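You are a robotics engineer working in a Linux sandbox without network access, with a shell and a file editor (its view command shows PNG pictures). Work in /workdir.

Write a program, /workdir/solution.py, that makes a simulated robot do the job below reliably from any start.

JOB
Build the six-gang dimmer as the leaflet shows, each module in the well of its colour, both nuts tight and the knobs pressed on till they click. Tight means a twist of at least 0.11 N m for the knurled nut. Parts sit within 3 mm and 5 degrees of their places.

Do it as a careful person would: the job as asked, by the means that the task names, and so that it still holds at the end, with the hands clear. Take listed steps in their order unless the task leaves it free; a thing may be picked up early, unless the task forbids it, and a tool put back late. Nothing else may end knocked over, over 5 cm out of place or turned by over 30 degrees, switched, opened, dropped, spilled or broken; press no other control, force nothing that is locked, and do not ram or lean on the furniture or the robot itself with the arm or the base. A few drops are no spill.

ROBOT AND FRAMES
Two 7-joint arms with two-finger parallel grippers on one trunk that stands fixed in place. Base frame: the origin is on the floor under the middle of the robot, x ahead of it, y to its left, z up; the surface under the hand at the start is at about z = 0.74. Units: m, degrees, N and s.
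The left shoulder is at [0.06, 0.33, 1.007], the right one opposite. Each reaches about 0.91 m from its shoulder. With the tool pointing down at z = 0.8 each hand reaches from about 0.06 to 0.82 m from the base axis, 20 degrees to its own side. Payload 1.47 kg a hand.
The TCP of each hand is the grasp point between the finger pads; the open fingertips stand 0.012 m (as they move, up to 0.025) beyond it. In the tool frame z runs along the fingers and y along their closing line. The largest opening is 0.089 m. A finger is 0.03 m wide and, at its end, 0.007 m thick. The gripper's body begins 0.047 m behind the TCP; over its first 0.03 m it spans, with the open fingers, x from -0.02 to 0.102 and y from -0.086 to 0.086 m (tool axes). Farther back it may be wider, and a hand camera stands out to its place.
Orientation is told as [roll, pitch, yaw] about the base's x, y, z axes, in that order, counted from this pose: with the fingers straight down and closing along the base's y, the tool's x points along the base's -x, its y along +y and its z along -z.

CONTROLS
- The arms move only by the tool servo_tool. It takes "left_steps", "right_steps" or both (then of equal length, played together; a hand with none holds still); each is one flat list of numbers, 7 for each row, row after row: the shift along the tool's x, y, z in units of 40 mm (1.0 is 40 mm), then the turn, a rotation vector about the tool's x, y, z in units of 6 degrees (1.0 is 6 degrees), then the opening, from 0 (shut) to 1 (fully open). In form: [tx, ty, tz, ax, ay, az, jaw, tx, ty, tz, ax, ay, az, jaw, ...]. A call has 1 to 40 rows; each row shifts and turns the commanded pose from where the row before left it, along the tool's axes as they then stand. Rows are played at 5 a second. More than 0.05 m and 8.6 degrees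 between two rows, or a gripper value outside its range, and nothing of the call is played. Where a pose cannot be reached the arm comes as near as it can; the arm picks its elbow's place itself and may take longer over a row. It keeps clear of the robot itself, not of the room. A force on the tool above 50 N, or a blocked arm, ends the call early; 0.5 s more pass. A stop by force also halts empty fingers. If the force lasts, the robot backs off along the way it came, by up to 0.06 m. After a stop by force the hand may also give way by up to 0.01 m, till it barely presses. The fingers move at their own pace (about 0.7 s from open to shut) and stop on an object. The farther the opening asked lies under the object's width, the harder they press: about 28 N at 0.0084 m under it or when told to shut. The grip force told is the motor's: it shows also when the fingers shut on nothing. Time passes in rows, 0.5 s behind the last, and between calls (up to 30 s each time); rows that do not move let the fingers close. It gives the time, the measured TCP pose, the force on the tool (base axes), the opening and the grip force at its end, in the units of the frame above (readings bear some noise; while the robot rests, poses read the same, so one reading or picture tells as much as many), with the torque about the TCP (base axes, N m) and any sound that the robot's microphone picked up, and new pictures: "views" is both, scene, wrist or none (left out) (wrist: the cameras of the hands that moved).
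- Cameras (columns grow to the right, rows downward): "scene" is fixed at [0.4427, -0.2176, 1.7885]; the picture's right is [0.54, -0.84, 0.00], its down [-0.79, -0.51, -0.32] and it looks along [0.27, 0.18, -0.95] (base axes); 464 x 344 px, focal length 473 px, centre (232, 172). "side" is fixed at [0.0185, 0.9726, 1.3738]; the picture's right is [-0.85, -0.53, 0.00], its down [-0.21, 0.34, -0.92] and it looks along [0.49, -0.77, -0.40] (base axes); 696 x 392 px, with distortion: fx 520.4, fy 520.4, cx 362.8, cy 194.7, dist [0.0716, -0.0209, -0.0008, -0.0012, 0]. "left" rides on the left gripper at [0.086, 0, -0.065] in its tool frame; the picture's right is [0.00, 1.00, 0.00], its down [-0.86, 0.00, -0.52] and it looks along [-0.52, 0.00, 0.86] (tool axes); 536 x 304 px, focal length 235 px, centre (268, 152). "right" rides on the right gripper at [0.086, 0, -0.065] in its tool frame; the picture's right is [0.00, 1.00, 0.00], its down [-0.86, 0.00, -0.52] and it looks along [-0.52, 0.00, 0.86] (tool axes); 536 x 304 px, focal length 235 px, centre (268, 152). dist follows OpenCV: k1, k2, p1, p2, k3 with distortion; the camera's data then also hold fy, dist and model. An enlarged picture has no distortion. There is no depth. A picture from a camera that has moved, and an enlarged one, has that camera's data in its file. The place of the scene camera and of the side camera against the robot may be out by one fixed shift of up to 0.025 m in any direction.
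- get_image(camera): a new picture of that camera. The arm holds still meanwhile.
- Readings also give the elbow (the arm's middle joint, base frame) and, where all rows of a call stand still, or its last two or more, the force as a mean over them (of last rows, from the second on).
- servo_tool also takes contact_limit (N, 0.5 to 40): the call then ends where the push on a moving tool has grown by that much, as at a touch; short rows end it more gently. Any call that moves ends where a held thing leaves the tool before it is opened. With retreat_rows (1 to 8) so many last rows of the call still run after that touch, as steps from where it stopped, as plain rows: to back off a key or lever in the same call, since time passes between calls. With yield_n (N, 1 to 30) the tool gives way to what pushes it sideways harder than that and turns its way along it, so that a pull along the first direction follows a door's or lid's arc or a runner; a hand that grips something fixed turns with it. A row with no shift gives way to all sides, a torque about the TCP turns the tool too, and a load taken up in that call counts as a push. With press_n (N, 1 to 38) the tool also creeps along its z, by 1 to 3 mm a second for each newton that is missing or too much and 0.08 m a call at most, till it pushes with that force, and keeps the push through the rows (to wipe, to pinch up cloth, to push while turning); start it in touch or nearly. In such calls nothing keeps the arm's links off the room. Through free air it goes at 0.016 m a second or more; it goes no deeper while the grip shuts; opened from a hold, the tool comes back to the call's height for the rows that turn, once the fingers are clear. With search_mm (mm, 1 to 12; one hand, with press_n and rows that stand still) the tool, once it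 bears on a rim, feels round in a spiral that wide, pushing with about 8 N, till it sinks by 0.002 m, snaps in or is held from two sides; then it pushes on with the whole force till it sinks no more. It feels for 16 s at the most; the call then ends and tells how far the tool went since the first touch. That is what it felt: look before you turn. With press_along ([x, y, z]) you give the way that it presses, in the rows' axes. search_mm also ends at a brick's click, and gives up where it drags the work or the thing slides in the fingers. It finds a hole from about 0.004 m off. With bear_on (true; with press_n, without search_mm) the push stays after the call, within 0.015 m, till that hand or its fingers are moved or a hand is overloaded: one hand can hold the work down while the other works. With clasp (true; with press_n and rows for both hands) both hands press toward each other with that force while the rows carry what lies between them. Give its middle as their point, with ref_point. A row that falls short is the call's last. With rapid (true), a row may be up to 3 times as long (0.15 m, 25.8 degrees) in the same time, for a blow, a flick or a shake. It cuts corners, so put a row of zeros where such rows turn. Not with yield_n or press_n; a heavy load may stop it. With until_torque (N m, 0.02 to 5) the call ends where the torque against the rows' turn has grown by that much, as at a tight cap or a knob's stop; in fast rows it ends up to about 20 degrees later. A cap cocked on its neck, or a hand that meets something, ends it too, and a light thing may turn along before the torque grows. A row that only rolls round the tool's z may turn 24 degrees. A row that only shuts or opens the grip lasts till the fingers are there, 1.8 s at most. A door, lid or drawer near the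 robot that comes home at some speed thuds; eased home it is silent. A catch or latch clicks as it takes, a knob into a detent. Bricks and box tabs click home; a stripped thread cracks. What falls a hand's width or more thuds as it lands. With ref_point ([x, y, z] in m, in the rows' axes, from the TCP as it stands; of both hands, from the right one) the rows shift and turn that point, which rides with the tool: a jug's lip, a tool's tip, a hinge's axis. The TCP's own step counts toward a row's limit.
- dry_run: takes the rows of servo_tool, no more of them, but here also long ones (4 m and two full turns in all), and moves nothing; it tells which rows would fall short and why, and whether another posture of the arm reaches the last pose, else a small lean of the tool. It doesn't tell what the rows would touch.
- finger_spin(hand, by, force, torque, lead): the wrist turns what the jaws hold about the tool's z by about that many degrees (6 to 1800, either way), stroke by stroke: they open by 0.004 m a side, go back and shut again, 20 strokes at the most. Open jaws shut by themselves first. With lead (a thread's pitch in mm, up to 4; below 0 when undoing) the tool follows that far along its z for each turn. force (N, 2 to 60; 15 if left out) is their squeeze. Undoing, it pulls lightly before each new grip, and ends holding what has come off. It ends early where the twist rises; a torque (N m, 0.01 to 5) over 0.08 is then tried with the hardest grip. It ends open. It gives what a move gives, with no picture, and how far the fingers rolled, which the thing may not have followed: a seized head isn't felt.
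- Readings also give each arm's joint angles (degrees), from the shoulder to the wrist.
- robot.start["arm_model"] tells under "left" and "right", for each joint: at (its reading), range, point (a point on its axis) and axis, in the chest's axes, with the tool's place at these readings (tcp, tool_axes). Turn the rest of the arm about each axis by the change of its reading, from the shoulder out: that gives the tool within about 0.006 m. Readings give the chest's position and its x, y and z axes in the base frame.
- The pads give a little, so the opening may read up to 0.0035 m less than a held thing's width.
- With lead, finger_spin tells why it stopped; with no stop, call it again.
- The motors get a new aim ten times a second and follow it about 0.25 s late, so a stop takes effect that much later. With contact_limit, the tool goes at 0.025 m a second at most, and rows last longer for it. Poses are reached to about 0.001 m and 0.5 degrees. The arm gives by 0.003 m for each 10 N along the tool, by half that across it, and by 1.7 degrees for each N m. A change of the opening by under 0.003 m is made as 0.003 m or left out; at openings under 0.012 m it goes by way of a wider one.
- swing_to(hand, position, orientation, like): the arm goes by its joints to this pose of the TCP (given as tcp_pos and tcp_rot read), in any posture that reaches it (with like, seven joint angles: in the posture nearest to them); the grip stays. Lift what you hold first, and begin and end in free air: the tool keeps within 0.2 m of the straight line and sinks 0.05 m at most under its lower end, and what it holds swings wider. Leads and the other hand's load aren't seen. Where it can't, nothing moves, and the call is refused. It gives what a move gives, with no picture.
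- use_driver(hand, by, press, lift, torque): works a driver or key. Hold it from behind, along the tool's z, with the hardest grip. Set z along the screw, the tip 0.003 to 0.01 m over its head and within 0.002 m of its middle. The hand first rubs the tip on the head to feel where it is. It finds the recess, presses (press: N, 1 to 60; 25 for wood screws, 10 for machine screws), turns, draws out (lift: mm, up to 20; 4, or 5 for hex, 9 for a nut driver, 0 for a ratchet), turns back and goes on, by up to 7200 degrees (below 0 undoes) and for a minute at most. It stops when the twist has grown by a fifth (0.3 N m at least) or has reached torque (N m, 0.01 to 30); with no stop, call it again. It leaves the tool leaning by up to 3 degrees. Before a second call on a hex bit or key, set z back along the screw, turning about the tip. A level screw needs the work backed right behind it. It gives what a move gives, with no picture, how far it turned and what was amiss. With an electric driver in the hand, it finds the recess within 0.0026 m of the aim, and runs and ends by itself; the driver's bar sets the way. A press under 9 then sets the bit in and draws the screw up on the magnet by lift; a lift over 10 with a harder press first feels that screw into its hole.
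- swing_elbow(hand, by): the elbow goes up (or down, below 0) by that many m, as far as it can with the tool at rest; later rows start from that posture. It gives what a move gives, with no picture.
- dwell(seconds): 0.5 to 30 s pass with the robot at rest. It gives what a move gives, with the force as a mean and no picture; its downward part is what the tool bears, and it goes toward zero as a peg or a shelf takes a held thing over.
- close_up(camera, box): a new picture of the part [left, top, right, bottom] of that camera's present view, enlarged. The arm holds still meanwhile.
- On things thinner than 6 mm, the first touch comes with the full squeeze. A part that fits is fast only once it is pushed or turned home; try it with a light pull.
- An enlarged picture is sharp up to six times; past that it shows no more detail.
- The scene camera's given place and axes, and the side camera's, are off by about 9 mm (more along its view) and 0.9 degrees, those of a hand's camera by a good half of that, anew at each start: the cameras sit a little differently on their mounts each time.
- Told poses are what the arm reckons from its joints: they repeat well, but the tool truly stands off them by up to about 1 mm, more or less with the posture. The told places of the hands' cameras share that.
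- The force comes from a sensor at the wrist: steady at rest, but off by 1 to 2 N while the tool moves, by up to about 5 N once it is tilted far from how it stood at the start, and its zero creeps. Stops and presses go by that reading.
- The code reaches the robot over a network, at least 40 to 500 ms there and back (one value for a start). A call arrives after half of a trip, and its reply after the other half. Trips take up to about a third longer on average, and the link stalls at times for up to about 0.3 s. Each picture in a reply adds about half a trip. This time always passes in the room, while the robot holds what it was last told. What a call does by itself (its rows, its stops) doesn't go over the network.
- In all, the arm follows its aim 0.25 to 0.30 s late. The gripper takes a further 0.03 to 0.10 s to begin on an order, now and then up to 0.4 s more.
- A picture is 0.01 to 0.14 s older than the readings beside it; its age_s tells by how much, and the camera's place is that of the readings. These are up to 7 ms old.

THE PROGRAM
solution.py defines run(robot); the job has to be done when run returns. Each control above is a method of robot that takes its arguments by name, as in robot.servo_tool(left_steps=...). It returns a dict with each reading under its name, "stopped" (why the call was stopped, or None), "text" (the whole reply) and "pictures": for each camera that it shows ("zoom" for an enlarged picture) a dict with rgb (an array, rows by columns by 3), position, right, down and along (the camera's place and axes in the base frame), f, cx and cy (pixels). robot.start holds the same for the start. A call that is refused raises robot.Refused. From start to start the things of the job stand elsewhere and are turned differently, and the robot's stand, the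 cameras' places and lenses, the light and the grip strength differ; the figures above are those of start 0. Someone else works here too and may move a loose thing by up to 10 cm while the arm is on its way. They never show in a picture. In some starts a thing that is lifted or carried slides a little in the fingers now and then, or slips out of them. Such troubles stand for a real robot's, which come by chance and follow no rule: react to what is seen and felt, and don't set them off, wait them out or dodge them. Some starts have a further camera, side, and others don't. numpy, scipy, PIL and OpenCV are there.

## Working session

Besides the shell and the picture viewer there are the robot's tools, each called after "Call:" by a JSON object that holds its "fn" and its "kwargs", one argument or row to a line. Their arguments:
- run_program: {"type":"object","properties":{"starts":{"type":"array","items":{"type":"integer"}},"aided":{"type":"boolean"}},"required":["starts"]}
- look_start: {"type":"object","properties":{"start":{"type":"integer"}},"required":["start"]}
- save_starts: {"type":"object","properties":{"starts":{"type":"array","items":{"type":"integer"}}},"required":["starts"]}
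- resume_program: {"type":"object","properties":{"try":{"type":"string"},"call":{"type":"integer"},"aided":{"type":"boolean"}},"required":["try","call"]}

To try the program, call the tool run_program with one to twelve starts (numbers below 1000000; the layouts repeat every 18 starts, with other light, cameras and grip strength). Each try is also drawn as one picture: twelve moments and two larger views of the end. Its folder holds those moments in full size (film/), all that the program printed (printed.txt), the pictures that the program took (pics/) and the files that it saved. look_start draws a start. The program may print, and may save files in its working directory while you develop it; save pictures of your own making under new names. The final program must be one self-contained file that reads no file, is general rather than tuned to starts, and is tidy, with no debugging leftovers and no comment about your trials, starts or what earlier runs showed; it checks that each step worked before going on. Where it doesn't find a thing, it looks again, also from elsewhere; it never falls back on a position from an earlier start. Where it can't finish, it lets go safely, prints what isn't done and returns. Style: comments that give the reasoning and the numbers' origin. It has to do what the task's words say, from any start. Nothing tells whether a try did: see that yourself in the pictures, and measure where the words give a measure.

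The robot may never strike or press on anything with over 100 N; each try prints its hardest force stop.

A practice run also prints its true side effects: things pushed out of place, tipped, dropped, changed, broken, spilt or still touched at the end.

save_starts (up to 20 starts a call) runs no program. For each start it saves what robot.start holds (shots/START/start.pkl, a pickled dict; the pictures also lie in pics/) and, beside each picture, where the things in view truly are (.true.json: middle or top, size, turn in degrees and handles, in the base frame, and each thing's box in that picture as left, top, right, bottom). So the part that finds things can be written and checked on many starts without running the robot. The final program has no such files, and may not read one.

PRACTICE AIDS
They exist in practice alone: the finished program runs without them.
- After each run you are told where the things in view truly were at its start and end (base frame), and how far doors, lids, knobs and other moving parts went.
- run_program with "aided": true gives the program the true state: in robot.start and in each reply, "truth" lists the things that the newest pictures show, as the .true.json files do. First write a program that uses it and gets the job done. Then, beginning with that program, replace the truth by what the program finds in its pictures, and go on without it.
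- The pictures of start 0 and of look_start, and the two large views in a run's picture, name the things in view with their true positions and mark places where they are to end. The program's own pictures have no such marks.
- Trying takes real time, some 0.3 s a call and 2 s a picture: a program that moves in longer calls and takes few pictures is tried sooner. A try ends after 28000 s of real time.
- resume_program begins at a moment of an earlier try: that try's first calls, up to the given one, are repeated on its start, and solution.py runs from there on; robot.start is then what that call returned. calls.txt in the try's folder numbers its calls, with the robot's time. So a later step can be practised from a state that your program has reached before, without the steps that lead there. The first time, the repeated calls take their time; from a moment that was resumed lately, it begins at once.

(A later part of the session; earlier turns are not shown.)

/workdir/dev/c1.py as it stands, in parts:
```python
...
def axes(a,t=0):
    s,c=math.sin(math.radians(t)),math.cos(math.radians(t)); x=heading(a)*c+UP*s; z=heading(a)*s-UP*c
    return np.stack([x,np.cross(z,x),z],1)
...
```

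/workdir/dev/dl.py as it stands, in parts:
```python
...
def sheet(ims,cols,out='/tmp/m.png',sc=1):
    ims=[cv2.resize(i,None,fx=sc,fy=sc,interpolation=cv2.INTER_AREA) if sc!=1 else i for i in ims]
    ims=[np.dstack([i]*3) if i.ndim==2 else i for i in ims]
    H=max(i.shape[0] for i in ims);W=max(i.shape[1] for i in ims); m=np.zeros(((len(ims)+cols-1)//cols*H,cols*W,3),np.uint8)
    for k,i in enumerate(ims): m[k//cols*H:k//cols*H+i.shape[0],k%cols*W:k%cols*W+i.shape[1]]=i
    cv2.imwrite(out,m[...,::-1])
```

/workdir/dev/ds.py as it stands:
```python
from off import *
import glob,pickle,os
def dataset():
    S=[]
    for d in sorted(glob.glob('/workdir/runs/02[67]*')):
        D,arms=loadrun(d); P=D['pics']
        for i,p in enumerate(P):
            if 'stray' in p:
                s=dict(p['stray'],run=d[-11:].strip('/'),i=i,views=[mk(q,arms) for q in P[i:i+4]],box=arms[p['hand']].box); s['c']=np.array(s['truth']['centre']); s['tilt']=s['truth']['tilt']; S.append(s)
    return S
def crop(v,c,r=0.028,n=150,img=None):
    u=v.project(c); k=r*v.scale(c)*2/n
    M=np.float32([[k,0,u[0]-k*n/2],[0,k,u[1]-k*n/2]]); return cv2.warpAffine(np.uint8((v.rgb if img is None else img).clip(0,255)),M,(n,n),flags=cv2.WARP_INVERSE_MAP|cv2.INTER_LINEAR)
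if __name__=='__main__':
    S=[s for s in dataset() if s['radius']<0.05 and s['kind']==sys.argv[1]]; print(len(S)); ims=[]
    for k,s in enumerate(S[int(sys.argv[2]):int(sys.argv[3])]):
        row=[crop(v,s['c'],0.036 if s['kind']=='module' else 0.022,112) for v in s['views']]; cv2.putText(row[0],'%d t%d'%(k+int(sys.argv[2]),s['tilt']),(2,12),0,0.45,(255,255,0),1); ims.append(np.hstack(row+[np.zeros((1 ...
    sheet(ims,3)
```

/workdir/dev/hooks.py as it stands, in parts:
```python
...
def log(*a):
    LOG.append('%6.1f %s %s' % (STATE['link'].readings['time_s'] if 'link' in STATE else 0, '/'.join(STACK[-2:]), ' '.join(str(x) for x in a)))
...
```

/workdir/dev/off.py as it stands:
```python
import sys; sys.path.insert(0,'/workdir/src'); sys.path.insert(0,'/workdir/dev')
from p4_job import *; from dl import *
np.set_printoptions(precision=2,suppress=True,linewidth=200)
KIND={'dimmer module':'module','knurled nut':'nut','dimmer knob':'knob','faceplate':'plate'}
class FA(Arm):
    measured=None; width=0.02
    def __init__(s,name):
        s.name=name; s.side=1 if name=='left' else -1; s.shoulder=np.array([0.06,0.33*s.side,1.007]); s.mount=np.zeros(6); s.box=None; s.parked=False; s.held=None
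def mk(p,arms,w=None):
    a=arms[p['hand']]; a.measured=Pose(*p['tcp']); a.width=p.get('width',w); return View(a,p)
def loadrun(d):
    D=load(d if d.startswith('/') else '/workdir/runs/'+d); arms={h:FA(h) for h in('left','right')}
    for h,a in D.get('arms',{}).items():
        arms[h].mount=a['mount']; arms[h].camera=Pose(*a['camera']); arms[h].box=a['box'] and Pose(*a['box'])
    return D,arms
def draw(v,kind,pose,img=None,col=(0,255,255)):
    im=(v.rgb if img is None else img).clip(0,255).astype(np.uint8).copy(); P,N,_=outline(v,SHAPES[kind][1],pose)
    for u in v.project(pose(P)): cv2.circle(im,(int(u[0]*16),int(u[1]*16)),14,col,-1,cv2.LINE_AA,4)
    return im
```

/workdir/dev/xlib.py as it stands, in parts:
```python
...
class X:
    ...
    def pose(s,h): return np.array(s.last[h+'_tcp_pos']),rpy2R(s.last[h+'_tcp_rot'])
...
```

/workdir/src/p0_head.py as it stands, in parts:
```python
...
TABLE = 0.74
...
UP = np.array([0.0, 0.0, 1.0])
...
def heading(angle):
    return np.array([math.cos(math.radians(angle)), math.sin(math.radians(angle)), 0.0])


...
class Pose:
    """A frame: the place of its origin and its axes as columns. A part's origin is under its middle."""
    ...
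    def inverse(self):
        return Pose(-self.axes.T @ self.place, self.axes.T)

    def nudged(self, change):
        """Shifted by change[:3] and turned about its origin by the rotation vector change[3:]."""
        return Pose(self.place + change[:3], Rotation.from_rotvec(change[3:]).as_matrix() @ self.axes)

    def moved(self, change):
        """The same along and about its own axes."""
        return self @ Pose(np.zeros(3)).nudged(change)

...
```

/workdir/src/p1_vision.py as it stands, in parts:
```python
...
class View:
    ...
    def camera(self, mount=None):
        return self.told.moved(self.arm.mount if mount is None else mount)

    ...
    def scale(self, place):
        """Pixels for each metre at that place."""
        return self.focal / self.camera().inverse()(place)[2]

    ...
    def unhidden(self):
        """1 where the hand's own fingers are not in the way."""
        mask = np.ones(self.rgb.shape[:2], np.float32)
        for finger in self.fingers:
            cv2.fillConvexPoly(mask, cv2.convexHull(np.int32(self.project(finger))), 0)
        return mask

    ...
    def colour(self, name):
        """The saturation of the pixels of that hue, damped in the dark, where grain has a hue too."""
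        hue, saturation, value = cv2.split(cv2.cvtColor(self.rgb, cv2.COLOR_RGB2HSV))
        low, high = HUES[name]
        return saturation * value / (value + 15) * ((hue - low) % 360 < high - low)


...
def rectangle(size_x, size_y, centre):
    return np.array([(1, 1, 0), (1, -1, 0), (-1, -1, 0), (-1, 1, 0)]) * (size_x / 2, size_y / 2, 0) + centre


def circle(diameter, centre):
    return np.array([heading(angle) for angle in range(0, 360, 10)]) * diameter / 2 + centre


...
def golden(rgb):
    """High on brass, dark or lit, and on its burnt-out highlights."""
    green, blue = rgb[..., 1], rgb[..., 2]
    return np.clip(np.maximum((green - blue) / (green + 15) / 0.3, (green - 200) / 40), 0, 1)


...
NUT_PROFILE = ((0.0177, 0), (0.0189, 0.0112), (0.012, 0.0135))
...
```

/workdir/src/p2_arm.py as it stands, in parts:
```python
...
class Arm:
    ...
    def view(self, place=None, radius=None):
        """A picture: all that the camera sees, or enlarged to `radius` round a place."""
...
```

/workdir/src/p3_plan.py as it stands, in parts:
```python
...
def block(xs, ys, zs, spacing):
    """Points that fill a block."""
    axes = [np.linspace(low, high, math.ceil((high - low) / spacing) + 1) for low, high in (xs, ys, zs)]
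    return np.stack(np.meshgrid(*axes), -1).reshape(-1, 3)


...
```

View /tmp/m.png

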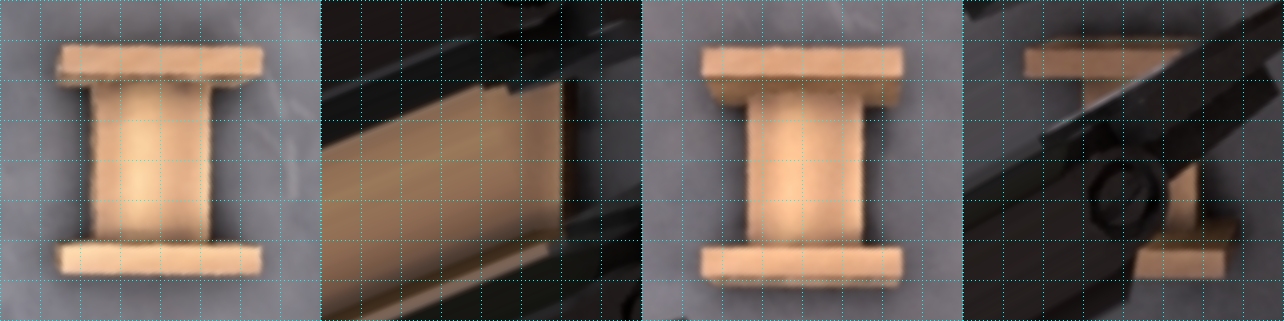

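```bash
cd /workdir/dev; cat > loc.py <<'EOF'
from ds import *
import time
def rings(profile): return np.vstack([circle(d,(0,0,z)) for d,z in profile])
# in a frame at the body's middle
MIDDLE={"module":0.015,"knob":0.008,"nut":0.0068}
RADIUS={"module":0.021,"knob":0.0118,"nut":0.0095}
BODY={"module":np.vstack([rectangle(0.027,0.038,(0,0,z)) for z in(0,0.03)]),"knob":rings(((0.0232,0),(0.024,0.0146),(0.0216,0.016))),"nut":rings(NUT_PROFILE)}
# (piece, image, side): side 1/-1 = shows only when top/bottom faces the camera
PIECES={"module":[(BODY["module"],"own",0,1),(rings(((0.0105,0.03),(0.0105,0.0345))),"gold",1,0.4)],
 "knob":[(BODY["knob"],"any",0,0.6),(circle(0.0216,(0,0,0.016)),"any",1,0.4),(circle(0.0232,(0,0,0)),"any",-1,0.4),(circle(0.0075,(0,0,0)),"any",-1,0.4)],
 "nut":[(BODY["nut"],"gold",0,1),(circle(0.0068,(0,0,0)),"any",-1,0.4)]}
BINS=24
class Edges:
    def __init__(s,view,colour,place):
        s.view=view; s.to_camera=view.camera().inverse(); s.eye=view.camera().place; s.scale=view.scale(place)
        s.shrink=min(1,1/(0.0004*s.scale)); s.colour=colour; s.maps={}
    def project(s,points):
        l=s.to_camera(points); return (s.view.centre+0.5+s.view.focal*l[...,:2]/l[...,2:])*s.shrink-0.5
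    def map(s,name,tol):
        if (name,tol) not in s.maps:
            if (name,0) not in s.maps:
                v=s.view
                im={"own":lambda:np.minimum(v.colour(s.colour)/0.4,1),"gold":lambda:golden(v.rgb),"any":lambda:np.log(v.rgb+10)*ANY}[name]()
                im=cv2.resize(np.float32(im),None,fx=s.shrink,fy=s.shrink,interpolation=cv2.INTER_AREA)
                gx,gy=(cv2.Sobel(im,cv2.CV_32F,*o)/4 for o in((1,0),(0,1))); m=[]
                free=cv2.resize(v.unhidden(),im.shape[1::-1])
                for b in range(BINS):
                    c,sn,_=heading(b*360/BINS); a,t=-(gx*c+gy*sn),abs(gx*sn-gy*c)
                    if name=="any": a,t=abs(a).max(2),t.max(2)
                    e=np.maximum(a-TANG*t,0); m.append(np.float32(e/(e+0.3)*free))
                s.maps[name,0]=m
            px=tol*s.scale*s.shrink; k=2*int(round(px))+1; disc=cv2.getStructuringElement(cv2.MORPH_ELLIPSE,(k,k))
            s.maps[name,tol]=np.array([np.pad(cv2.GaussianBlur(cv2.dilate(m,disc),(0,0),max(0.6,px/2)),1) for m in s.maps[name,0]])
        return s.maps[name,tol]
    def score(s,pieces,pose,shifts,tol):
        total=0; weights=0; top=(s.eye-pose.place)@pose.axes[:,2]/np.linalg.norm(s.eye-pose.place)
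        for piece,name,side,w in pieces:
            if side*top<(-0.35 if name=='gold' else 0.15) and side: continue
            pts=pose(piece); px=s.project(pts); hull=cv2.convexHull(np.float32(px),returnPoints=False)[:,0]; nxt=np.roll(hull,-1)
            sides=px[nxt]-px[hull]; L=np.hypot(*sides.T); ends=np.cumsum(L); along=(np.arange(N)+.5)*ends[-1]/N; i=np.searchsorted(ends,along); sh=((ends[i]-along)/L[i])[:,None]
            P=pts[hull[i]]*sh+pts[nxt[i]]*(1-sh); b=np.round(np.arctan2(-sides[i,0],sides[i,1])*BINS/2/np.pi).astype(int)%BINS
            m=s.map(name,tol); u=np.clip(np.round(s.project(P+shifts[:,None])).astype(int)+1,0,np.array(m.shape[:0:-1])-1)
            total=total+w*m[b,u[...,1],u[...,0]].mean(1); weights+=w
        return total/(weights if NORM else 1)
ANY=3; TANG=1.5; N=32; NORM=0
def lattice(n,step): return (np.moveaxis(np.indices((2*n+1,)*3),0,-1).reshape(-1,3)-n)*step
def locate(kind,colour,views,cands,npeaks=3,verbose=False):
    r=RADIUS[kind]; mid=UP*MIDDLE[kind]; pieces=[(p-mid,*o) for p,*o in PIECES[kind]]
    E=[Edges(v,colour,cands.mean(0)) for v in views]
    def score(pieces,pose,shifts,tol): return sum(e.score(pieces,pose,shifts,tol) for e in E)/len(E)
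    def best(poses,shifts,tol,pcs=pieces):
        S=np.array([score(pcs,p,shifts,tol) for p in poses]); i,j=np.unravel_index(S.argmax(),S.shape); return S[i,j],Pose(poses[i].place+shifts[j],poses[i].axes)
    ball=Rotation.random(300,random_state=0).apply(UP*r); c0=cands.mean(0)
    S=score([(ball,pieces[0][1],0,1)],Pose(c0),cands-c0,0.25*r)
    if kind=='module': turns=Rotation.random(300,random_state=0).as_matrix()
    else: turns=Rotation.random(60,random_state=0).as_matrix()
    out=[]
    rng=np.random.default_rng(0)
    def refine(p,levels):
        for f in levels:
            s,p=best([p]+[p.nudged(np.append(np.zeros(3),rng.normal(0,f*1.2,3))) for _ in range(16)],lattice(1,f*r*0.5),round(f*r*0.5,5))
        return s,p
    for k in range(npeaks):
        c=cands[S.argmax()]; s0=S.max(); S[np.linalg.norm(cands-c,axis=1)<r]=-1
        s1,p=best([Pose(c,t) for t in turns],lattice(2,0.14*r),0.12*r)
        s,p=refine(p,(0.2,0.14,0.1,0.07))
        out.append((s,p,s0))
    out.sort(key=lambda o:-o[0]); p=out[0][1]
    alts=[refine(p.moved(np.array([0,0,0,0,a,0])),(0.1,0.07,0.07,0.04,0.04)) for a in np.arange(0,2*np.pi,np.pi/2 if kind=='module' else np.pi)]
    alts.sort(key=lambda o:-o[0])
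    return alts[0][0],alts[0][1],[o[0] for o in out[1:]],alts[1][0]
def candidates(s,exclude_truth=False):
    r=RADIUS[s['kind']]; R=s['radius']*(0.6 if s['radius']<0.05 else 1.1)
    C=block(s['near'][0]+np.array([-R,R]),s['near'][1]+np.array([-R,R]),(TABLE+0.006,TABLE+0.07),0.25*r)
    known=[np.array(f[2])+UP*MIDDLE[f[0]] for f in s['filled'] if f[0]==s['kind']]+[o for o in s['others']]+([s['c']] if exclude_truth else [])
    for k in known: C=C[np.linalg.norm(C-k,axis=1)>1.5*r]
    return C
def overlay(s,pose):
    row=[]
    for v in s['views']:
        im=np.uint8(v.rgb.clip(0,255)).copy()
        for piece,_,side,_ in PIECES[s['kind']][::len(PIECES[s['kind']])-1]:
            if side and side*(v.camera().place-pose.place)@pose.axes[:,2]<0: continue
            h=cv2.convexHull(np.int32(v.project(pose(piece-UP*MIDDLE[s['kind']]))*16)); cv2.polylines(im,[h],True,(0,255,255),1,cv2.LINE_AA,4)
        row.append(crop(v,s['c'],0.036 if s['kind']=='module' else 0.022,112,im))
    return row
if __name__=='__main__':
    S=[s for s in dataset() if (s['radius']<0.05)==(sys.argv[2]=='near') and s['kind']==sys.argv[1]]; ims=[]
    for k,s in enumerate(S):
        if len(sys.argv)>3 and str(k) not in sys.argv[3:]: continue
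        t=time.time(); q,p,rest,alt=locate(s['kind'],s['colour'],s['views'],candidates(s))
        e=(p.place-s['c'])*1000; bad=np.linalg.norm(e)>(9 if s['kind']=='module' else 2.5) or abs(p.tilt-s['tilt'])>12
        print(k,'q %.2f alt %.2f'%(q,alt),np.array(rest),'err',np.round(e,1),'tilt %d/%d'%(p.tilt,s['tilt']),'%.1fs'%(time.time()-t),'BAD' if bad else '')
        row=overlay(s,p); cv2.putText(row[0],'%d'%k,(2,12),0,0.45,(255,255,0),1); ims.append(np.hstack(row+[np.zeros((112,6,3),np.uint8)]))
    sheet(ims,3)
EOF
python loc.py knob near
```

```text
0 q 0.72 alt 0.59 [0.58 0.52] err [ 0.2  0.  -0.5] tilt 89/87 1.7s 
1 q 1.01 alt 0.62 [0.98 0.48] err [-0.1 -0.6  0.4] tilt 178/180 1.7s 
2 q 0.73 alt 0.55 [0.53 0.44] err [ 0.3 -0.5 -0.5] tilt 97/90 1.6s 
3 q 1.03 alt 0.64 [0.54 0.42] err [-1.   0.8 -0.4] tilt 179/180 1.6s 
4 q 0.61 alt 0.55 [0.44 0.29] err [-0.5 -0.2 -1.7] tilt 99/87 1.6s BAD
5 q 0.99 alt 0.63 [0.98 0.51] err [ 1.1 -0.6  0.8] tilt 178/180 1.6s 
6 q 0.86 alt 0.55 [0.82 0.4 ] err [ 0.2 -0.3 -0.3] tilt 177/180 1.6s 
7 q 0.63 alt 0.59 [0.61 0.41] err [ 1.6 -0.3 -0.5] tilt 97/87 1.6s 
8 q 0.64 alt 0.64 [0.49 0.48] err [1.5 0.5 0.1] tilt 85/87 1.6s 
9 q 0.99 alt 0.61 [0.96 0.45] err [ 0.4 -0.  -0.3] tilt 178/180 1.6s 
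10 q 1.02 alt 0.62 [0.93 0.52] err [0.3 0.3 0. ] tilt 178/180 1.6s 
11 q 0.66 alt 0.66 [0.64 0.4 ] err [-1.  -0.3  0.1] tilt 1/0 1.9s 
12 q 0.63 alt 0.63 [0.61 0.43] err [-0.7 -0.2 -0.6] tilt 0/0 1.9s 
13 q 0.97 alt 0.62 [0.92 0.54] err [-0.8  0.4 -0.6] tilt 178/180 1.6s 
14 q 0.63 alt 0.60 [0.59 0.44] err [-1.3  0.4 -0.6] tilt 0/0 2.0s 
15 q 0.54 alt 0.52 [0.42 0.4 ] err [-1.7 -0.9 -0.5] tilt 175/0 2.0s BAD
16 q 0.61 alt 0.60 [0.6  0.35] err [-0.2 -1.4 -0.5] tilt 175/0 2.0s BAD
17 q 0.62 alt 0.61 [0.44 0.36] err [ 0.7 -1.  -0.7] tilt 177/0 2.0s BAD
18 q 1.05 alt 0.65 [1.03 0.51] err [-0.6  0.5  0.8] tilt 178/180 1.7s 
19 q 0.63 alt 0.62 [0.62 0.32] err [-0.  -0.5  0.6] tilt 1/0 2.1s 
20 q 0.97 alt 0.61 [0.91 0.52] err [-0.7 -0.6  0.7] tilt 178/180 1.7s 
21 q 0.65 alt 0.62 [0.39 0.37] err [-0.2  1.  -0.5] tilt 96/87 1.7s 
22 q 0.71 alt 0.69 [0.5  0.42] err [-0.6 -0.3 -1.4] tilt 172/7 1.7s BAD
23 q 0.68 alt 0.67 [0.66 0.37] err [-0.6  0.4  0.2] tilt 1/0 2.0s 
24 q 0.50 alt 0.43 [0.44 0.4 ] err [ 0.3  0.5 -1.3] tilt 169/87 1.7s BAD
25 q 0.93 alt 0.50 [0.74 0.43] err [-1.   0.3  0.6] tilt 179/180 1.9s 
```

```bash
cd /workdir; wc -l src/* dev/*.py; cat src/p0_head.py src/p1_vision.py
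```

```text
   154 src/p0_head.py
   317 src/p1_vision.py
   227 src/p2_arm.py
   187 src/p3_plan.py
   458 src/p4_job.py
     8 dev/build.py
    73 dev/c1.py
    58 dev/d1.py
     6 dev/d1a.py
     9 dev/d1b.py
    11 dev/dl.py
    18 dev/ds.py
    23 dev/e1.py
    25 dev/e2.py
    24 dev/e3.py
    43 dev/e4.py
    28 dev/e5.py
    37 dev/e6.py
    20 dev/e7.py
     9 dev/e8.py
     7 dev/e9.py
     5 dev/ed.py
    44 dev/fit0.py
    23 dev/fit1.py
    52 dev/fit2.py
    28 dev/fit3.py
    25 dev/fit4.py
    72 dev/hooks.py
    20 dev/lay.py
    95 dev/loc.py
    57 dev/mock.py
    11 dev/mont.py
    19 dev/off.py
    30 dev/sab.py
    10 dev/show.py
    29 dev/t1.py
    26 dev/t10.py
    10 dev/t11.py
    27 dev/t2.py
    42 dev/t3.py
     5 dev/t4.py
    31 dev/t5.py
    17 dev/t6.py
    15 dev/t7.py
    24 dev/t8.py
    16 dev/t9.py
    14 dev/x1.py
    24 dev/xl2.py
    77 dev/xlib.py
  2590 total
"""Build the six-gang dimmer: six modules, the faceplate, two nuts, six knobs.

Everything is found with the hand cameras. They first survey the table, then work out their own
mounting error from several views of the screwed-down box. Each part is looked at again just
before it is taken and once more in the fingers, is lowered by touch, and is checked afterwards.
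Lengths are in metres and angles in degrees.
"""
import itertools
import math

import cv2
import numpy as np
from scipy import ndimage
from scipy.optimize import least_squares
from scipy.spatial.transform import Rotation

# The kit's sizes, as enlarged pictures and the fingertips measure them.
TABLE = 0.74
FLOOR = TABLE + 0.004                # the wells' floors, which bear the colour patches
PLATE_SEAT = 0.0327                  # the fitted plate's face above the wells' floors
PLATE_SIZE = 0.164
REST_HEIGHT = TABLE + 0.038          # the plate's face while it lies on its rest
WELLS = np.array([(x, y, 0.0) for y in (-0.03, 0.03) for x in (-0.0356, 0.0, 0.0356)])
STUDS = np.array([(-0.061, 0.0, 0.0), (0.061, 0.0, 0.0)])
HUES = {"red": (-25, 15), "green": (80, 165), "blue": (195, 255), "gold": (25, 62)}
COLOURS = ("red", "green", "blue")

FULL_OPENING = 0.0888
CAMERA_PITCH = 31                    # with the hand leaning by this much its camera looks straight down
CARRY_HEIGHT = TABLE + 0.066         # 12 mm over the tallest thing of the kit, a fitted knob
UP = np.array([0.0, 0.0, 1.0])


class Setback(Exception):
    """A step did not work, and has to begin again with a new look."""


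# ---------------------------------------------------------------------------------- geometry

def wrap(angle, period=360):
    return (angle + period / 2) % period - period / 2


def heading(angle):
    return np.array([math.cos(math.radians(angle)), math.sin(math.radians(angle)), 0.0])


def bearing(vector):
    return math.degrees(math.atan2(vector[1], vector[0]))


def apart(one, other):
    return math.hypot(one[0] - other[0], one[1] - other[1])


def turn(angle):
    """Rotation about the vertical."""
    return np.column_stack([heading(angle), heading(angle + 90), UP])


def rotation_vector(matrix):
    return Rotation.from_matrix(matrix).as_rotvec()


def tool_axes(facing, lean=0.0):
    """The tool's axes with its camera side toward `facing` and its fingers leaning out that way."""
    sin, cos = math.sin(math.radians(lean)), math.cos(math.radians(lean))
    x, z = heading(facing) * cos + UP * sin, heading(facing) * sin - UP * cos
    return np.column_stack([x, np.cross(z, x), z])


def fingertip(width):
    """How far the tips stand beyond the TCP (12 to 25 mm): each finger swings on a 55 mm link."""
    return math.sqrt(0.055 ** 2 - (width / 2 - 0.009) ** 2) - 0.03


class Pose:
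    """A frame: the place of its origin and its axes as columns. A part's origin is under its middle."""

    def __init__(self, place, axes=np.eye(3)):
        self.place, self.axes = np.array(place, float), axes

    def __call__(self, points):
        return self.place + np.asarray(points) @ self.axes.T

    def __matmul__(self, other):
        return Pose(self(other.place), self.axes @ other.axes)

    def inverse(self):
        return Pose(-self.axes.T @ self.place, self.axes.T)

    def nudged(self, change):
        """Shifted by change[:3] and turned about its origin by the rotation vector change[3:]."""
        return Pose(self.place + change[:3], Rotation.from_rotvec(change[3:]).as_matrix() @ self.axes)

    def moved(self, change):
        """The same along and about its own axes."""
        return self @ Pose(np.zeros(3)).nudged(change)

    def change_to(self, other):
        return np.append(other.place - self.place, rotation_vector(other.axes @ self.axes.T))

    def raised(self, height):
        return Pose(self.place + UP * height, self.axes)

    @property
    def yaw(self):
        return bearing(self.axes[:, 0])

    @property
    def tilt(self):
        return math.degrees(math.acos(np.clip(self.axes[2, 2], -1, 1)))


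class Grid:
    """Square cells over a part of the table; arrays on it are indexed [x, y]."""

    def __init__(self, low, high, cell):
        self.low, self.cell = np.array(low[:2], float), cell
        self.shape = tuple(np.round((np.array(high[:2]) - self.low) / cell).astype(int) + 1)
        self.xy = self.low + cell * np.moveaxis(np.indices(self.shape), 0, -1)

    def points(self, height):
        return np.dstack([self.xy, np.full(self.shape, height)])

    def place(self, index, height=TABLE):
        return np.append(self.low + self.cell * np.asarray(index), height)

    def read(self, array, place):
        index = np.round((place[:2] - self.low) / self.cell).astype(int)
        return array[tuple(np.clip(index, 0, np.array(self.shape) - 1))]

    def shifted(self, array, offset):
        """For each cell, the array's value at `offset` from it."""
        move = np.float32([[1, 0, -offset[1] / self.cell], [0, 1, -offset[0] / self.cell]])
        return cv2.warpAffine(array, move, self.shape[::-1])

    def blur(self, array, sigma):
        return cv2.GaussianBlur(array, (0, 0), sigma / self.cell)

    def morph(self, array, operation, diameter):
        size = 2 * round(diameter / self.cell / 2) + 1
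        disc = cv2.getStructuringElement(cv2.MORPH_ELLIPSE, (size, size))
        return cv2.morphologyEx(np.float32(array), operation, disc)

    def blobs(self, mask, smallest, largest):
        """The middles of the mask's patches whose area lies in that range."""
        _, _, stats, middles = cv2.connectedComponentsWithStats(np.uint8(mask))
        areas = stats[1:, cv2.CC_STAT_AREA] * self.cell ** 2
        return [self.place(middle[::-1]) for middle in middles[1:][(smallest < areas) & (areas < largest)]]


BENCH = Grid((0.28, -0.7), (1.04, 0.66), 0.002)     # the table, as far as the hands can reach

from p0_head import *

# ------------------------------------------------------------------------------------ seeing

class View:
    """A hand camera's picture. The arm's mount correction is applied each time it is used."""

    def __init__(self, arm, picture):
        self.arm = arm
        self.rgb = cv2.GaussianBlur(np.float32(picture["rgb"]), (0, 0), 0.6)
        axes = np.column_stack([picture[key] for key in ("right", "down", "along")])
        self.told = Pose(picture["position"], Rotation.from_matrix(axes).as_matrix())
        self.focal = picture["f"]
        self.centre = np.array([picture["cx"], picture["cy"]]) - 0.5     # as an array index
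        self.tool = arm.measured
        self.fingers = self.tool(finger_corners(arm.width))

    def camera(self, mount=None):
        return self.told.moved(self.arm.mount if mount is None else mount)

    def project(self, points, mount=None):
        local = self.camera(mount).inverse()(points)
        return self.centre + self.focal * local[..., :2] / np.maximum(local[..., 2:], 1e-3)

    def scale(self, place):
        """Pixels for each metre at that place."""
        return self.focal / self.camera().inverse()(place)[2]

    def plan(self, image, grid, height):
        """The image as seen from straight above, for what lies at that height."""
        return sample(image, self.project(grid.points(height)), cv2.BORDER_CONSTANT)

    def unhidden(self):
        """1 where the hand's own fingers are not in the way."""
        mask = np.ones(self.rgb.shape[:2], np.float32)
        for finger in self.fingers:
            cv2.fillConvexPoly(mask, cv2.convexHull(np.int32(self.project(finger))), 0)
        return mask

    def contrast(self):
        """Brightness as a multiple of the table's, which makes up the darker part of a wide view."""
        brightness = self.rgb.mean(2)
        return brightness / np.percentile(brightness[self.unhidden() > 0], 30)

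    def colour(self, name):
        """The saturation of the pixels of that hue, damped in the dark, where grain has a hue too."""
        hue, saturation, value = cv2.split(cv2.cvtColor(self.rgb, cv2.COLOR_RGB2HSV))
        low, high = HUES[name]
        return saturation * value / (value + 15) * ((hue - low) % 360 < high - low)


def finger_corners(width):
    """Corners round each finger and its linkage, in the tool's frame."""
    profile = ((-0.002, 0.002), (0.014, 0.002), (-0.002, -0.065), (0.045, -0.065))
    return np.array([[(x, side * (width / 2 + y), fingertip(width) + z) for x in (-0.017, 0.017) for y, z in profile]
                     for side in (-1, 1)])


def sample(image, pixels, border=cv2.BORDER_REPLICATE):
    pixels = np.float32(pixels)
    return cv2.remap(np.float32(image), pixels[..., 0], pixels[..., 1], cv2.INTER_LINEAR, borderMode=border)


def rectangle(size_x, size_y, centre):
    return np.array([(1, 1, 0), (1, -1, 0), (-1, -1, 0), (-1, 1, 0)]) * (size_x / 2, size_y / 2, 0) + centre


def circle(diameter, centre):
    return np.array([heading(angle) for angle in range(0, 360, 10)]) * diameter / 2 + centre


def colourful(rgb):
    return (rgb.max(2) - rgb.min(2)) / 100


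def pale(rgb):
    """High on white and gold; on red, green and blue two of the three channels are low."""
    return np.median(rgb, 2) / 100


def bright(rgb):
    return rgb.mean(2) / 100


def golden(rgb):
    """High on brass, dark or lit, and on its burnt-out highlights."""
    green, blue = rgb[..., 1], rgb[..., 2]
    return np.clip(np.maximum((green - blue) / (green + 15) / 0.3, (green - 200) / 40), 0, 1)


# A shape is the image in which its edges show, and convex pieces, each with the way that image
# changes across the piece's outline: 1 falls outward, -1 rises, 0 either.
MODULE_DOTS = [(x, y, 0.03) for x in (-0.007, 0, 0.007) for y in (-0.0142, 0.0142)]
NUT_PROFILE = ((0.0177, 0), (0.0189, 0.0112), (0.012, 0.0135))
SHAPES = {
    "box": (colourful, [(rectangle(0.0177, 0.0277, well), 1) for well in WELLS]),
    "module": (pale, [(rectangle(0.0181, 0.0181, (0, 0, 0.03)), 1)] + [(circle(0.0046, dot), 1) for dot in MODULE_DOTS]),
    "knob": (bright, [(circle(0.0216, (0, 0, 0.016)), 0), (circle(0.0238, (0, 0, 0.0146)), 0)]),
    "nut": (golden, [(np.vstack([circle(diameter, (0, 0, z)) for diameter, z in NUT_PROFILE]), 1)]),
    "plate": (bright, [(rectangle(PLATE_SIZE, PLATE_SIZE, (0, 0, 0)), 1)] + [(circle(0.0118, hole), -1) for hole in WELLS]),
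}


def outline(view, pieces, pose):
    """Points 1.5 mm apart on the pieces' outlines as the view sees them, their normals in the picture and signs."""
    points, normals, signs = [], [], []
    for piece, sign in pieces:
        pixels = view.project(pose(piece))
        hull = cv2.convexHull(np.float32(pixels), returnPoints=False)[:, 0]
        following = np.roll(hull, -1)
        sides = pixels[following] - pixels[hull]
        lengths = np.linalg.norm(sides, axis=1)
        ends = np.cumsum(lengths)
        count = int(np.clip(ends[-1] / view.scale(pose.place) / 0.0015, 10, 120))
        along = (np.arange(count) + 0.5) * ends[-1] / count
        side = np.searchsorted(ends, along)
        share = ((ends[side] - along) / lengths[side])[:, None]
        points.append(piece[hull[side]] * share + piece[following[side]] * (1 - share))
        normals.append(sides[side, ::-1] * (1, -1) / lengths[side, None])
        signs.append(np.full(count, sign))
    return np.vstack(points), np.vstack(normals), np.concatenate(signs)


def edge_strength(image, pixels, normals, signs):
    """The image's step across the outline at pixels[point, trial], counted the way its sign asks."""
    across, along = 0.75 * normals[:, None], normals[:, None, ::-1] * (1, -1)
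    fall = sum(sample(image, pixels + k * along - across) - sample(image, pixels + k * along + across) for k in (-1, 0, 1)) / 3
    return np.where(signs[:, None] == 0, abs(fall), fall * signs[:, None])


def fit(kind, view, start, spread, reach=0.003):
    """Lay a shape's outlines on the edges in the view, from at most `reach` off.

    `spread` is how far each of the six pose values may be expected to lie from `start`, in its axes;
    0 holds one fixed. Gives the pose, and the share of the outline that has an edge within 0.3 mm or 0.6 pixels.
    """
    feature, pieces = SHAPES[kind]
    image, spread, scale = feature(view.rgb), np.array(spread, float), view.scale(start.place)
    # First slide the whole outline about: single points would each run to the nearest edge, right or wrong.
    points, normals, signs = outline(view, pieces, start)
    shifts = np.mgrid[-1:1:41j, -1:1:41j].reshape(2, -1).T * reach * scale
    strength = edge_strength(image, view.project(start(points))[:, None] + shifts, normals, signs)
    shift = shifts[np.argmax(np.sqrt(np.maximum(strength, 0)).sum(0))]
    values = np.zeros(6)
    for leeway in (0.001, 0.0007, 0.0005, 0.0004):
        pose = start.moved(values * spread)
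        points, normals, signs = outline(view, pieces, pose)
        pixels = view.project(pose(points)) + shift
        steps = np.linspace(-1, 1, 25) * max(leeway * scale, 1.5)
        strength = edge_strength(image, pixels[:, None] + steps[:, None] * normals[:, None], normals, signs)
        best, peak = strength.argmax(1), strength.max(1)
        top = np.maximum(strength - 0.7 * peak[:, None], 0) + 1e-9
        found = pixels + (top @ steps / top.sum(1))[:, None] * normals
        inside = ((pixels > 2) & (pixels < np.array(image.shape[::-1]) - 3)).all(1)
        inside &= sample(view.unhidden(), pixels[None])[0] > 0.5
        sharp = inside & (peak > 0.05) & (0 < best) & (best < len(steps) - 1)

        def misses(trial):
            return ((view.project(start.moved(trial * spread)(points)) - found) * normals).sum(1)[sharp] / scale

        def residuals(trial):
            # Cauchy's loss: an edge that is hidden or mistaken has little say.
            miss = misses(trial) / (leeway / 2)
            return np.append(np.sign(miss) * np.sqrt(np.log1p(miss ** 2)), trial)

        if shift.any():
            values = least_squares(lambda trial: np.append(misses(trial) / leeway, trial), values, method="lm").x
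        values, shift = least_squares(residuals, values, method="lm", max_nfev=100).x, np.zeros(2)
    return start.moved(values * spread), np.sum(abs(misses(values)) < max(0.0003, 0.6 / scale)) / max(inside.sum(), 0.4 * len(inside))


def solve_mount(sightings, box):
    """The camera's mount error and the box's pose that best explain (view, box pose as seen) pairs.

    Also gives the root mean square of what stays unexplained.
    """
    corners = np.vstack([piece for piece, _ in SHAPES["box"][1]])
    seen = [view.project(pose(corners)) for view, pose in sightings]
    # The mount is out by some 5 mm and 0.3 degrees about each axis; the box stands level at a known height.
    spread = np.array([0.01] * 3 + [0.005] * 3 + [0.02, 0.02, 0.0005, 0, 0, 0.1])

    def residuals(values):
        mount, change = np.split(values * spread, 2)
        misses = [(view.project(box.nudged(change)(corners), mount) - pixels) / view.scale(box.place)
                  for (view, _), pixels in zip(sightings, seen)]
        return np.append(np.ravel(misses) / 0.001, values)

    solution = least_squares(residuals, np.zeros(12), method="lm")
    mount, change = np.split(solution.x * spread, 2)
    return mount, box.nudged(change), 0.001 * np.sqrt(np.mean(solution.fun[:-12] ** 2))


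def find_lattice(feature, height):
    """Score and pose of the best six marks at the wells' spacing; the weakest of the six counts."""
    best = (-np.inf, None)
    for yaw in range(0, 180, 4):
        score = np.min([BENCH.shifted(feature, mark) for mark in WELLS @ turn(yaw).T], 0)
        index = np.unravel_index(np.argmax(score), score.shape)
        if score[index] > best[0]:
            best = (score[index], Pose(BENCH.place(index, height), turn(yaw)))
    return best


def detect_box(view):
    """The box, by the six colour patches in its dark wells."""
    plan = view.plan(sum(view.colour(name) for name in COLOURS), BENCH, FLOOR)
    return find_lattice((BENCH.blur(plan, 0.006) - BENCH.blur(plan, 0.014)) * ~sheets(view), FLOOR)


def detect_plate(view, height=REST_HEIGHT):
    """The plate, by the six dark holes in its bright face."""
    plan = BENCH.blur(view.plan(bright(view.rgb), BENCH, height), 0.002)
    return find_lattice(BENCH.morph(plan, cv2.MORPH_BLACKHAT, 0.02), height)


def sheets(view):
    """Where the view shows something large and bright (leaflet, plate, floor) in place of the table."""
    mask = BENCH.morph(view.plan(view.contrast(), BENCH, TABLE) > 1.45, cv2.MORPH_CLOSE, 0.006)
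    solid = BENCH.morph(mask, cv2.MORPH_OPEN, 0.016)
    return BENCH.morph(ndimage.binary_fill_holes(BENCH.morph(solid, cv2.MORPH_CLOSE, 0.03)), cv2.MORPH_OPEN, 0.05) > 0


def match_module(view, colour, near):
    """Score and pose of a module's top: a coloured face with a pale square and six gold dots."""
    grid = Grid(near - 0.044, near + 0.044, 0.001)
    plan = view.plan(view.colour(colour), grid, near[2] + 0.03)
    cells = Grid((-0.024, -0.024), (0.024, 0.024), 0.001).xy
    best = (-np.inf, None)
    for yaw in range(0, 180, 4):
        x, y = np.moveaxis(abs(cells @ turn(yaw)[:2, :2]), -1, 0)
        marks = (np.maximum(x, y) < 0.009) | (np.hypot(np.minimum(x, abs(x - 0.007)), y - 0.014) < 0.0022)
        face = (x < 0.0135) & (y < 0.019) & ~marks
        score = cv2.matchTemplate(plan, np.float32(face / face.sum() - marks / marks.sum()), cv2.TM_CCORR)
        index = np.unravel_index(np.argmax(score), score.shape)
        if score[index] > best[0]:
            best = (score[index], Pose(grid.place(np.add(index, 24), near[2]), turn(yaw)))
    return best


class Part:
    """A loose module (with its colour), nut or knob. `slant` is how obliquely it was seen."""

    def __init__(self, kind, pose, colour=None, slant=0.0):
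        self.kind, self.pose, self.colour, self.slant, self.failures = kind, pose, colour, slant, 0

    @property
    def place(self):
        return self.pose.place


def detect_parts(view):
    """The modules, nuts and knobs that stand in this view."""
    found = []
    for colour in COLOURS:
        mask = BENCH.morph(view.plan(view.colour(colour), BENCH, TABLE + 0.025) > 0.3, cv2.MORPH_CLOSE, 0.016)
        for middle in BENCH.blobs(mask, 5e-4, 4e-3):
            score, pose = match_module(view, colour, middle)
            if score > 0.1:
                found.append(Part("module", pose, colour))
    gold = BENCH.morph(view.plan(view.colour("gold"), BENCH, TABLE + 0.008) > 0.25, cv2.MORPH_CLOSE, 0.01)
    round_parts = [Part("nut", Pose(middle)) for middle in BENCH.blobs(BENCH.morph(gold, cv2.MORPH_OPEN, 0.008), 1e-4, 8e-4)]
    # A knob's top is brighter than what lies round it, on all but two of twelve sides.
    plan = BENCH.blur(view.plan(view.contrast(), BENCH, TABLE + 0.016), 0.0015)
    steps = [BENCH.shifted(plan, heading(a) * 0.008) - BENCH.shifted(plan, heading(a) * 0.016) for a in range(0, 360, 30)]
    score = BENCH.blur(np.sort(steps, 0)[2], 0.002)
    peaks = (score > 0.25) & (score >= BENCH.morph(score, cv2.MORPH_DILATE, 0.03))
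    round_parts += [Part("knob", Pose(BENCH.place(index))) for index in np.argwhere(peaks)]
    for part in round_parts:    # a module's top has gold and bright marks, and a nut is bright too
        if all(apart(part.place, other.place) > (0.026 if other.kind == "module" else 0.016) for other in found):
            found.append(part)
    camera = view.camera().place
    for part in found:
        part.slant = apart(part.place, camera) / (camera[2] - TABLE)
    whole = BENCH.morph(view.plan(view.unhidden(), BENCH, TABLE + 0.015) > 0.99, cv2.MORPH_ERODE, 0.026) * ~sheets(view)
    return [part for part in found if BENCH.read(whole, part.place)]


def shared(views, feature):
    """The cells of the table's plane that have the feature in every view that shows them."""
    common, seen = np.ones(BENCH.shape, bool), np.zeros(BENCH.shape, bool)
    for view in views:
        visible = view.plan(view.unhidden(), BENCH, TABLE) > 0.99
        common &= ~visible | (view.plan(feature(view), BENCH, TABLE) > 0.5)
        seen |= visible
    return common & seen


def detect_table(views):
    """For each cell, how far it lies inside the table: the hull of the largest plain grey area."""
    bare = shared(views, lambda view: (abs(view.contrast() - 1) < 0.45) & (colourful(view.rgb) < 0.2))
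    labels, _ = ndimage.label(BENCH.morph(bare, cv2.MORPH_OPEN, 0.02))
    cells = np.argwhere(labels == np.argmax(np.bincount(labels.ravel())[1:]) + 1)
    inside = cv2.fillConvexPoly(np.zeros(BENCH.shape, np.uint8), cv2.convexHull(np.int32(cells[:, ::-1])), 1)
    return ndimage.distance_transform_edt(inside) * BENCH.cell


def detect_leaflet(views, plate):
    """Pose (x pointing back from the middle of its foot) and width of the leaning leaflet, or None.

    Each view throws the leaflet onto another part of the table; its footprint is what they all share.
    """
    covered = shared(views, lambda view: view.contrast() > 1.3)
    beside_plate = np.linalg.norm(BENCH.xy - plate.place[:2], axis=2) > 0.125
    labels, count = ndimage.label(BENCH.morph(covered & beside_plate, cv2.MORPH_OPEN, 0.006))
    best = None
    for label in range(1, count + 1):
        cells = BENCH.xy[labels == label]
        cells = cells[cells[:, 0] < cells[:, 0].min() + 0.08]     # farther back it merges with the wall
        back = min(np.arange(-15, 15, 0.5), key=lambda yaw: np.mean(cells @ heading(yaw)[:2]) - np.min(cells @ heading(yaw)[:2]))
        local = cells @ turn(back)[:2, :2]
        low, high = local.min(0), local.max(0)
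        width = high[1] - low[1]
        # The floor beside the table is bright as well, but it comes up to the robot.
        if width > 0.25 and low[0] > 0.5 and (best is None or width > best[1]):
            best = (Pose(turn(back) @ (low[0], (low[1] + high[1]) / 2, TABLE), turn(back)), width)
    return best
```

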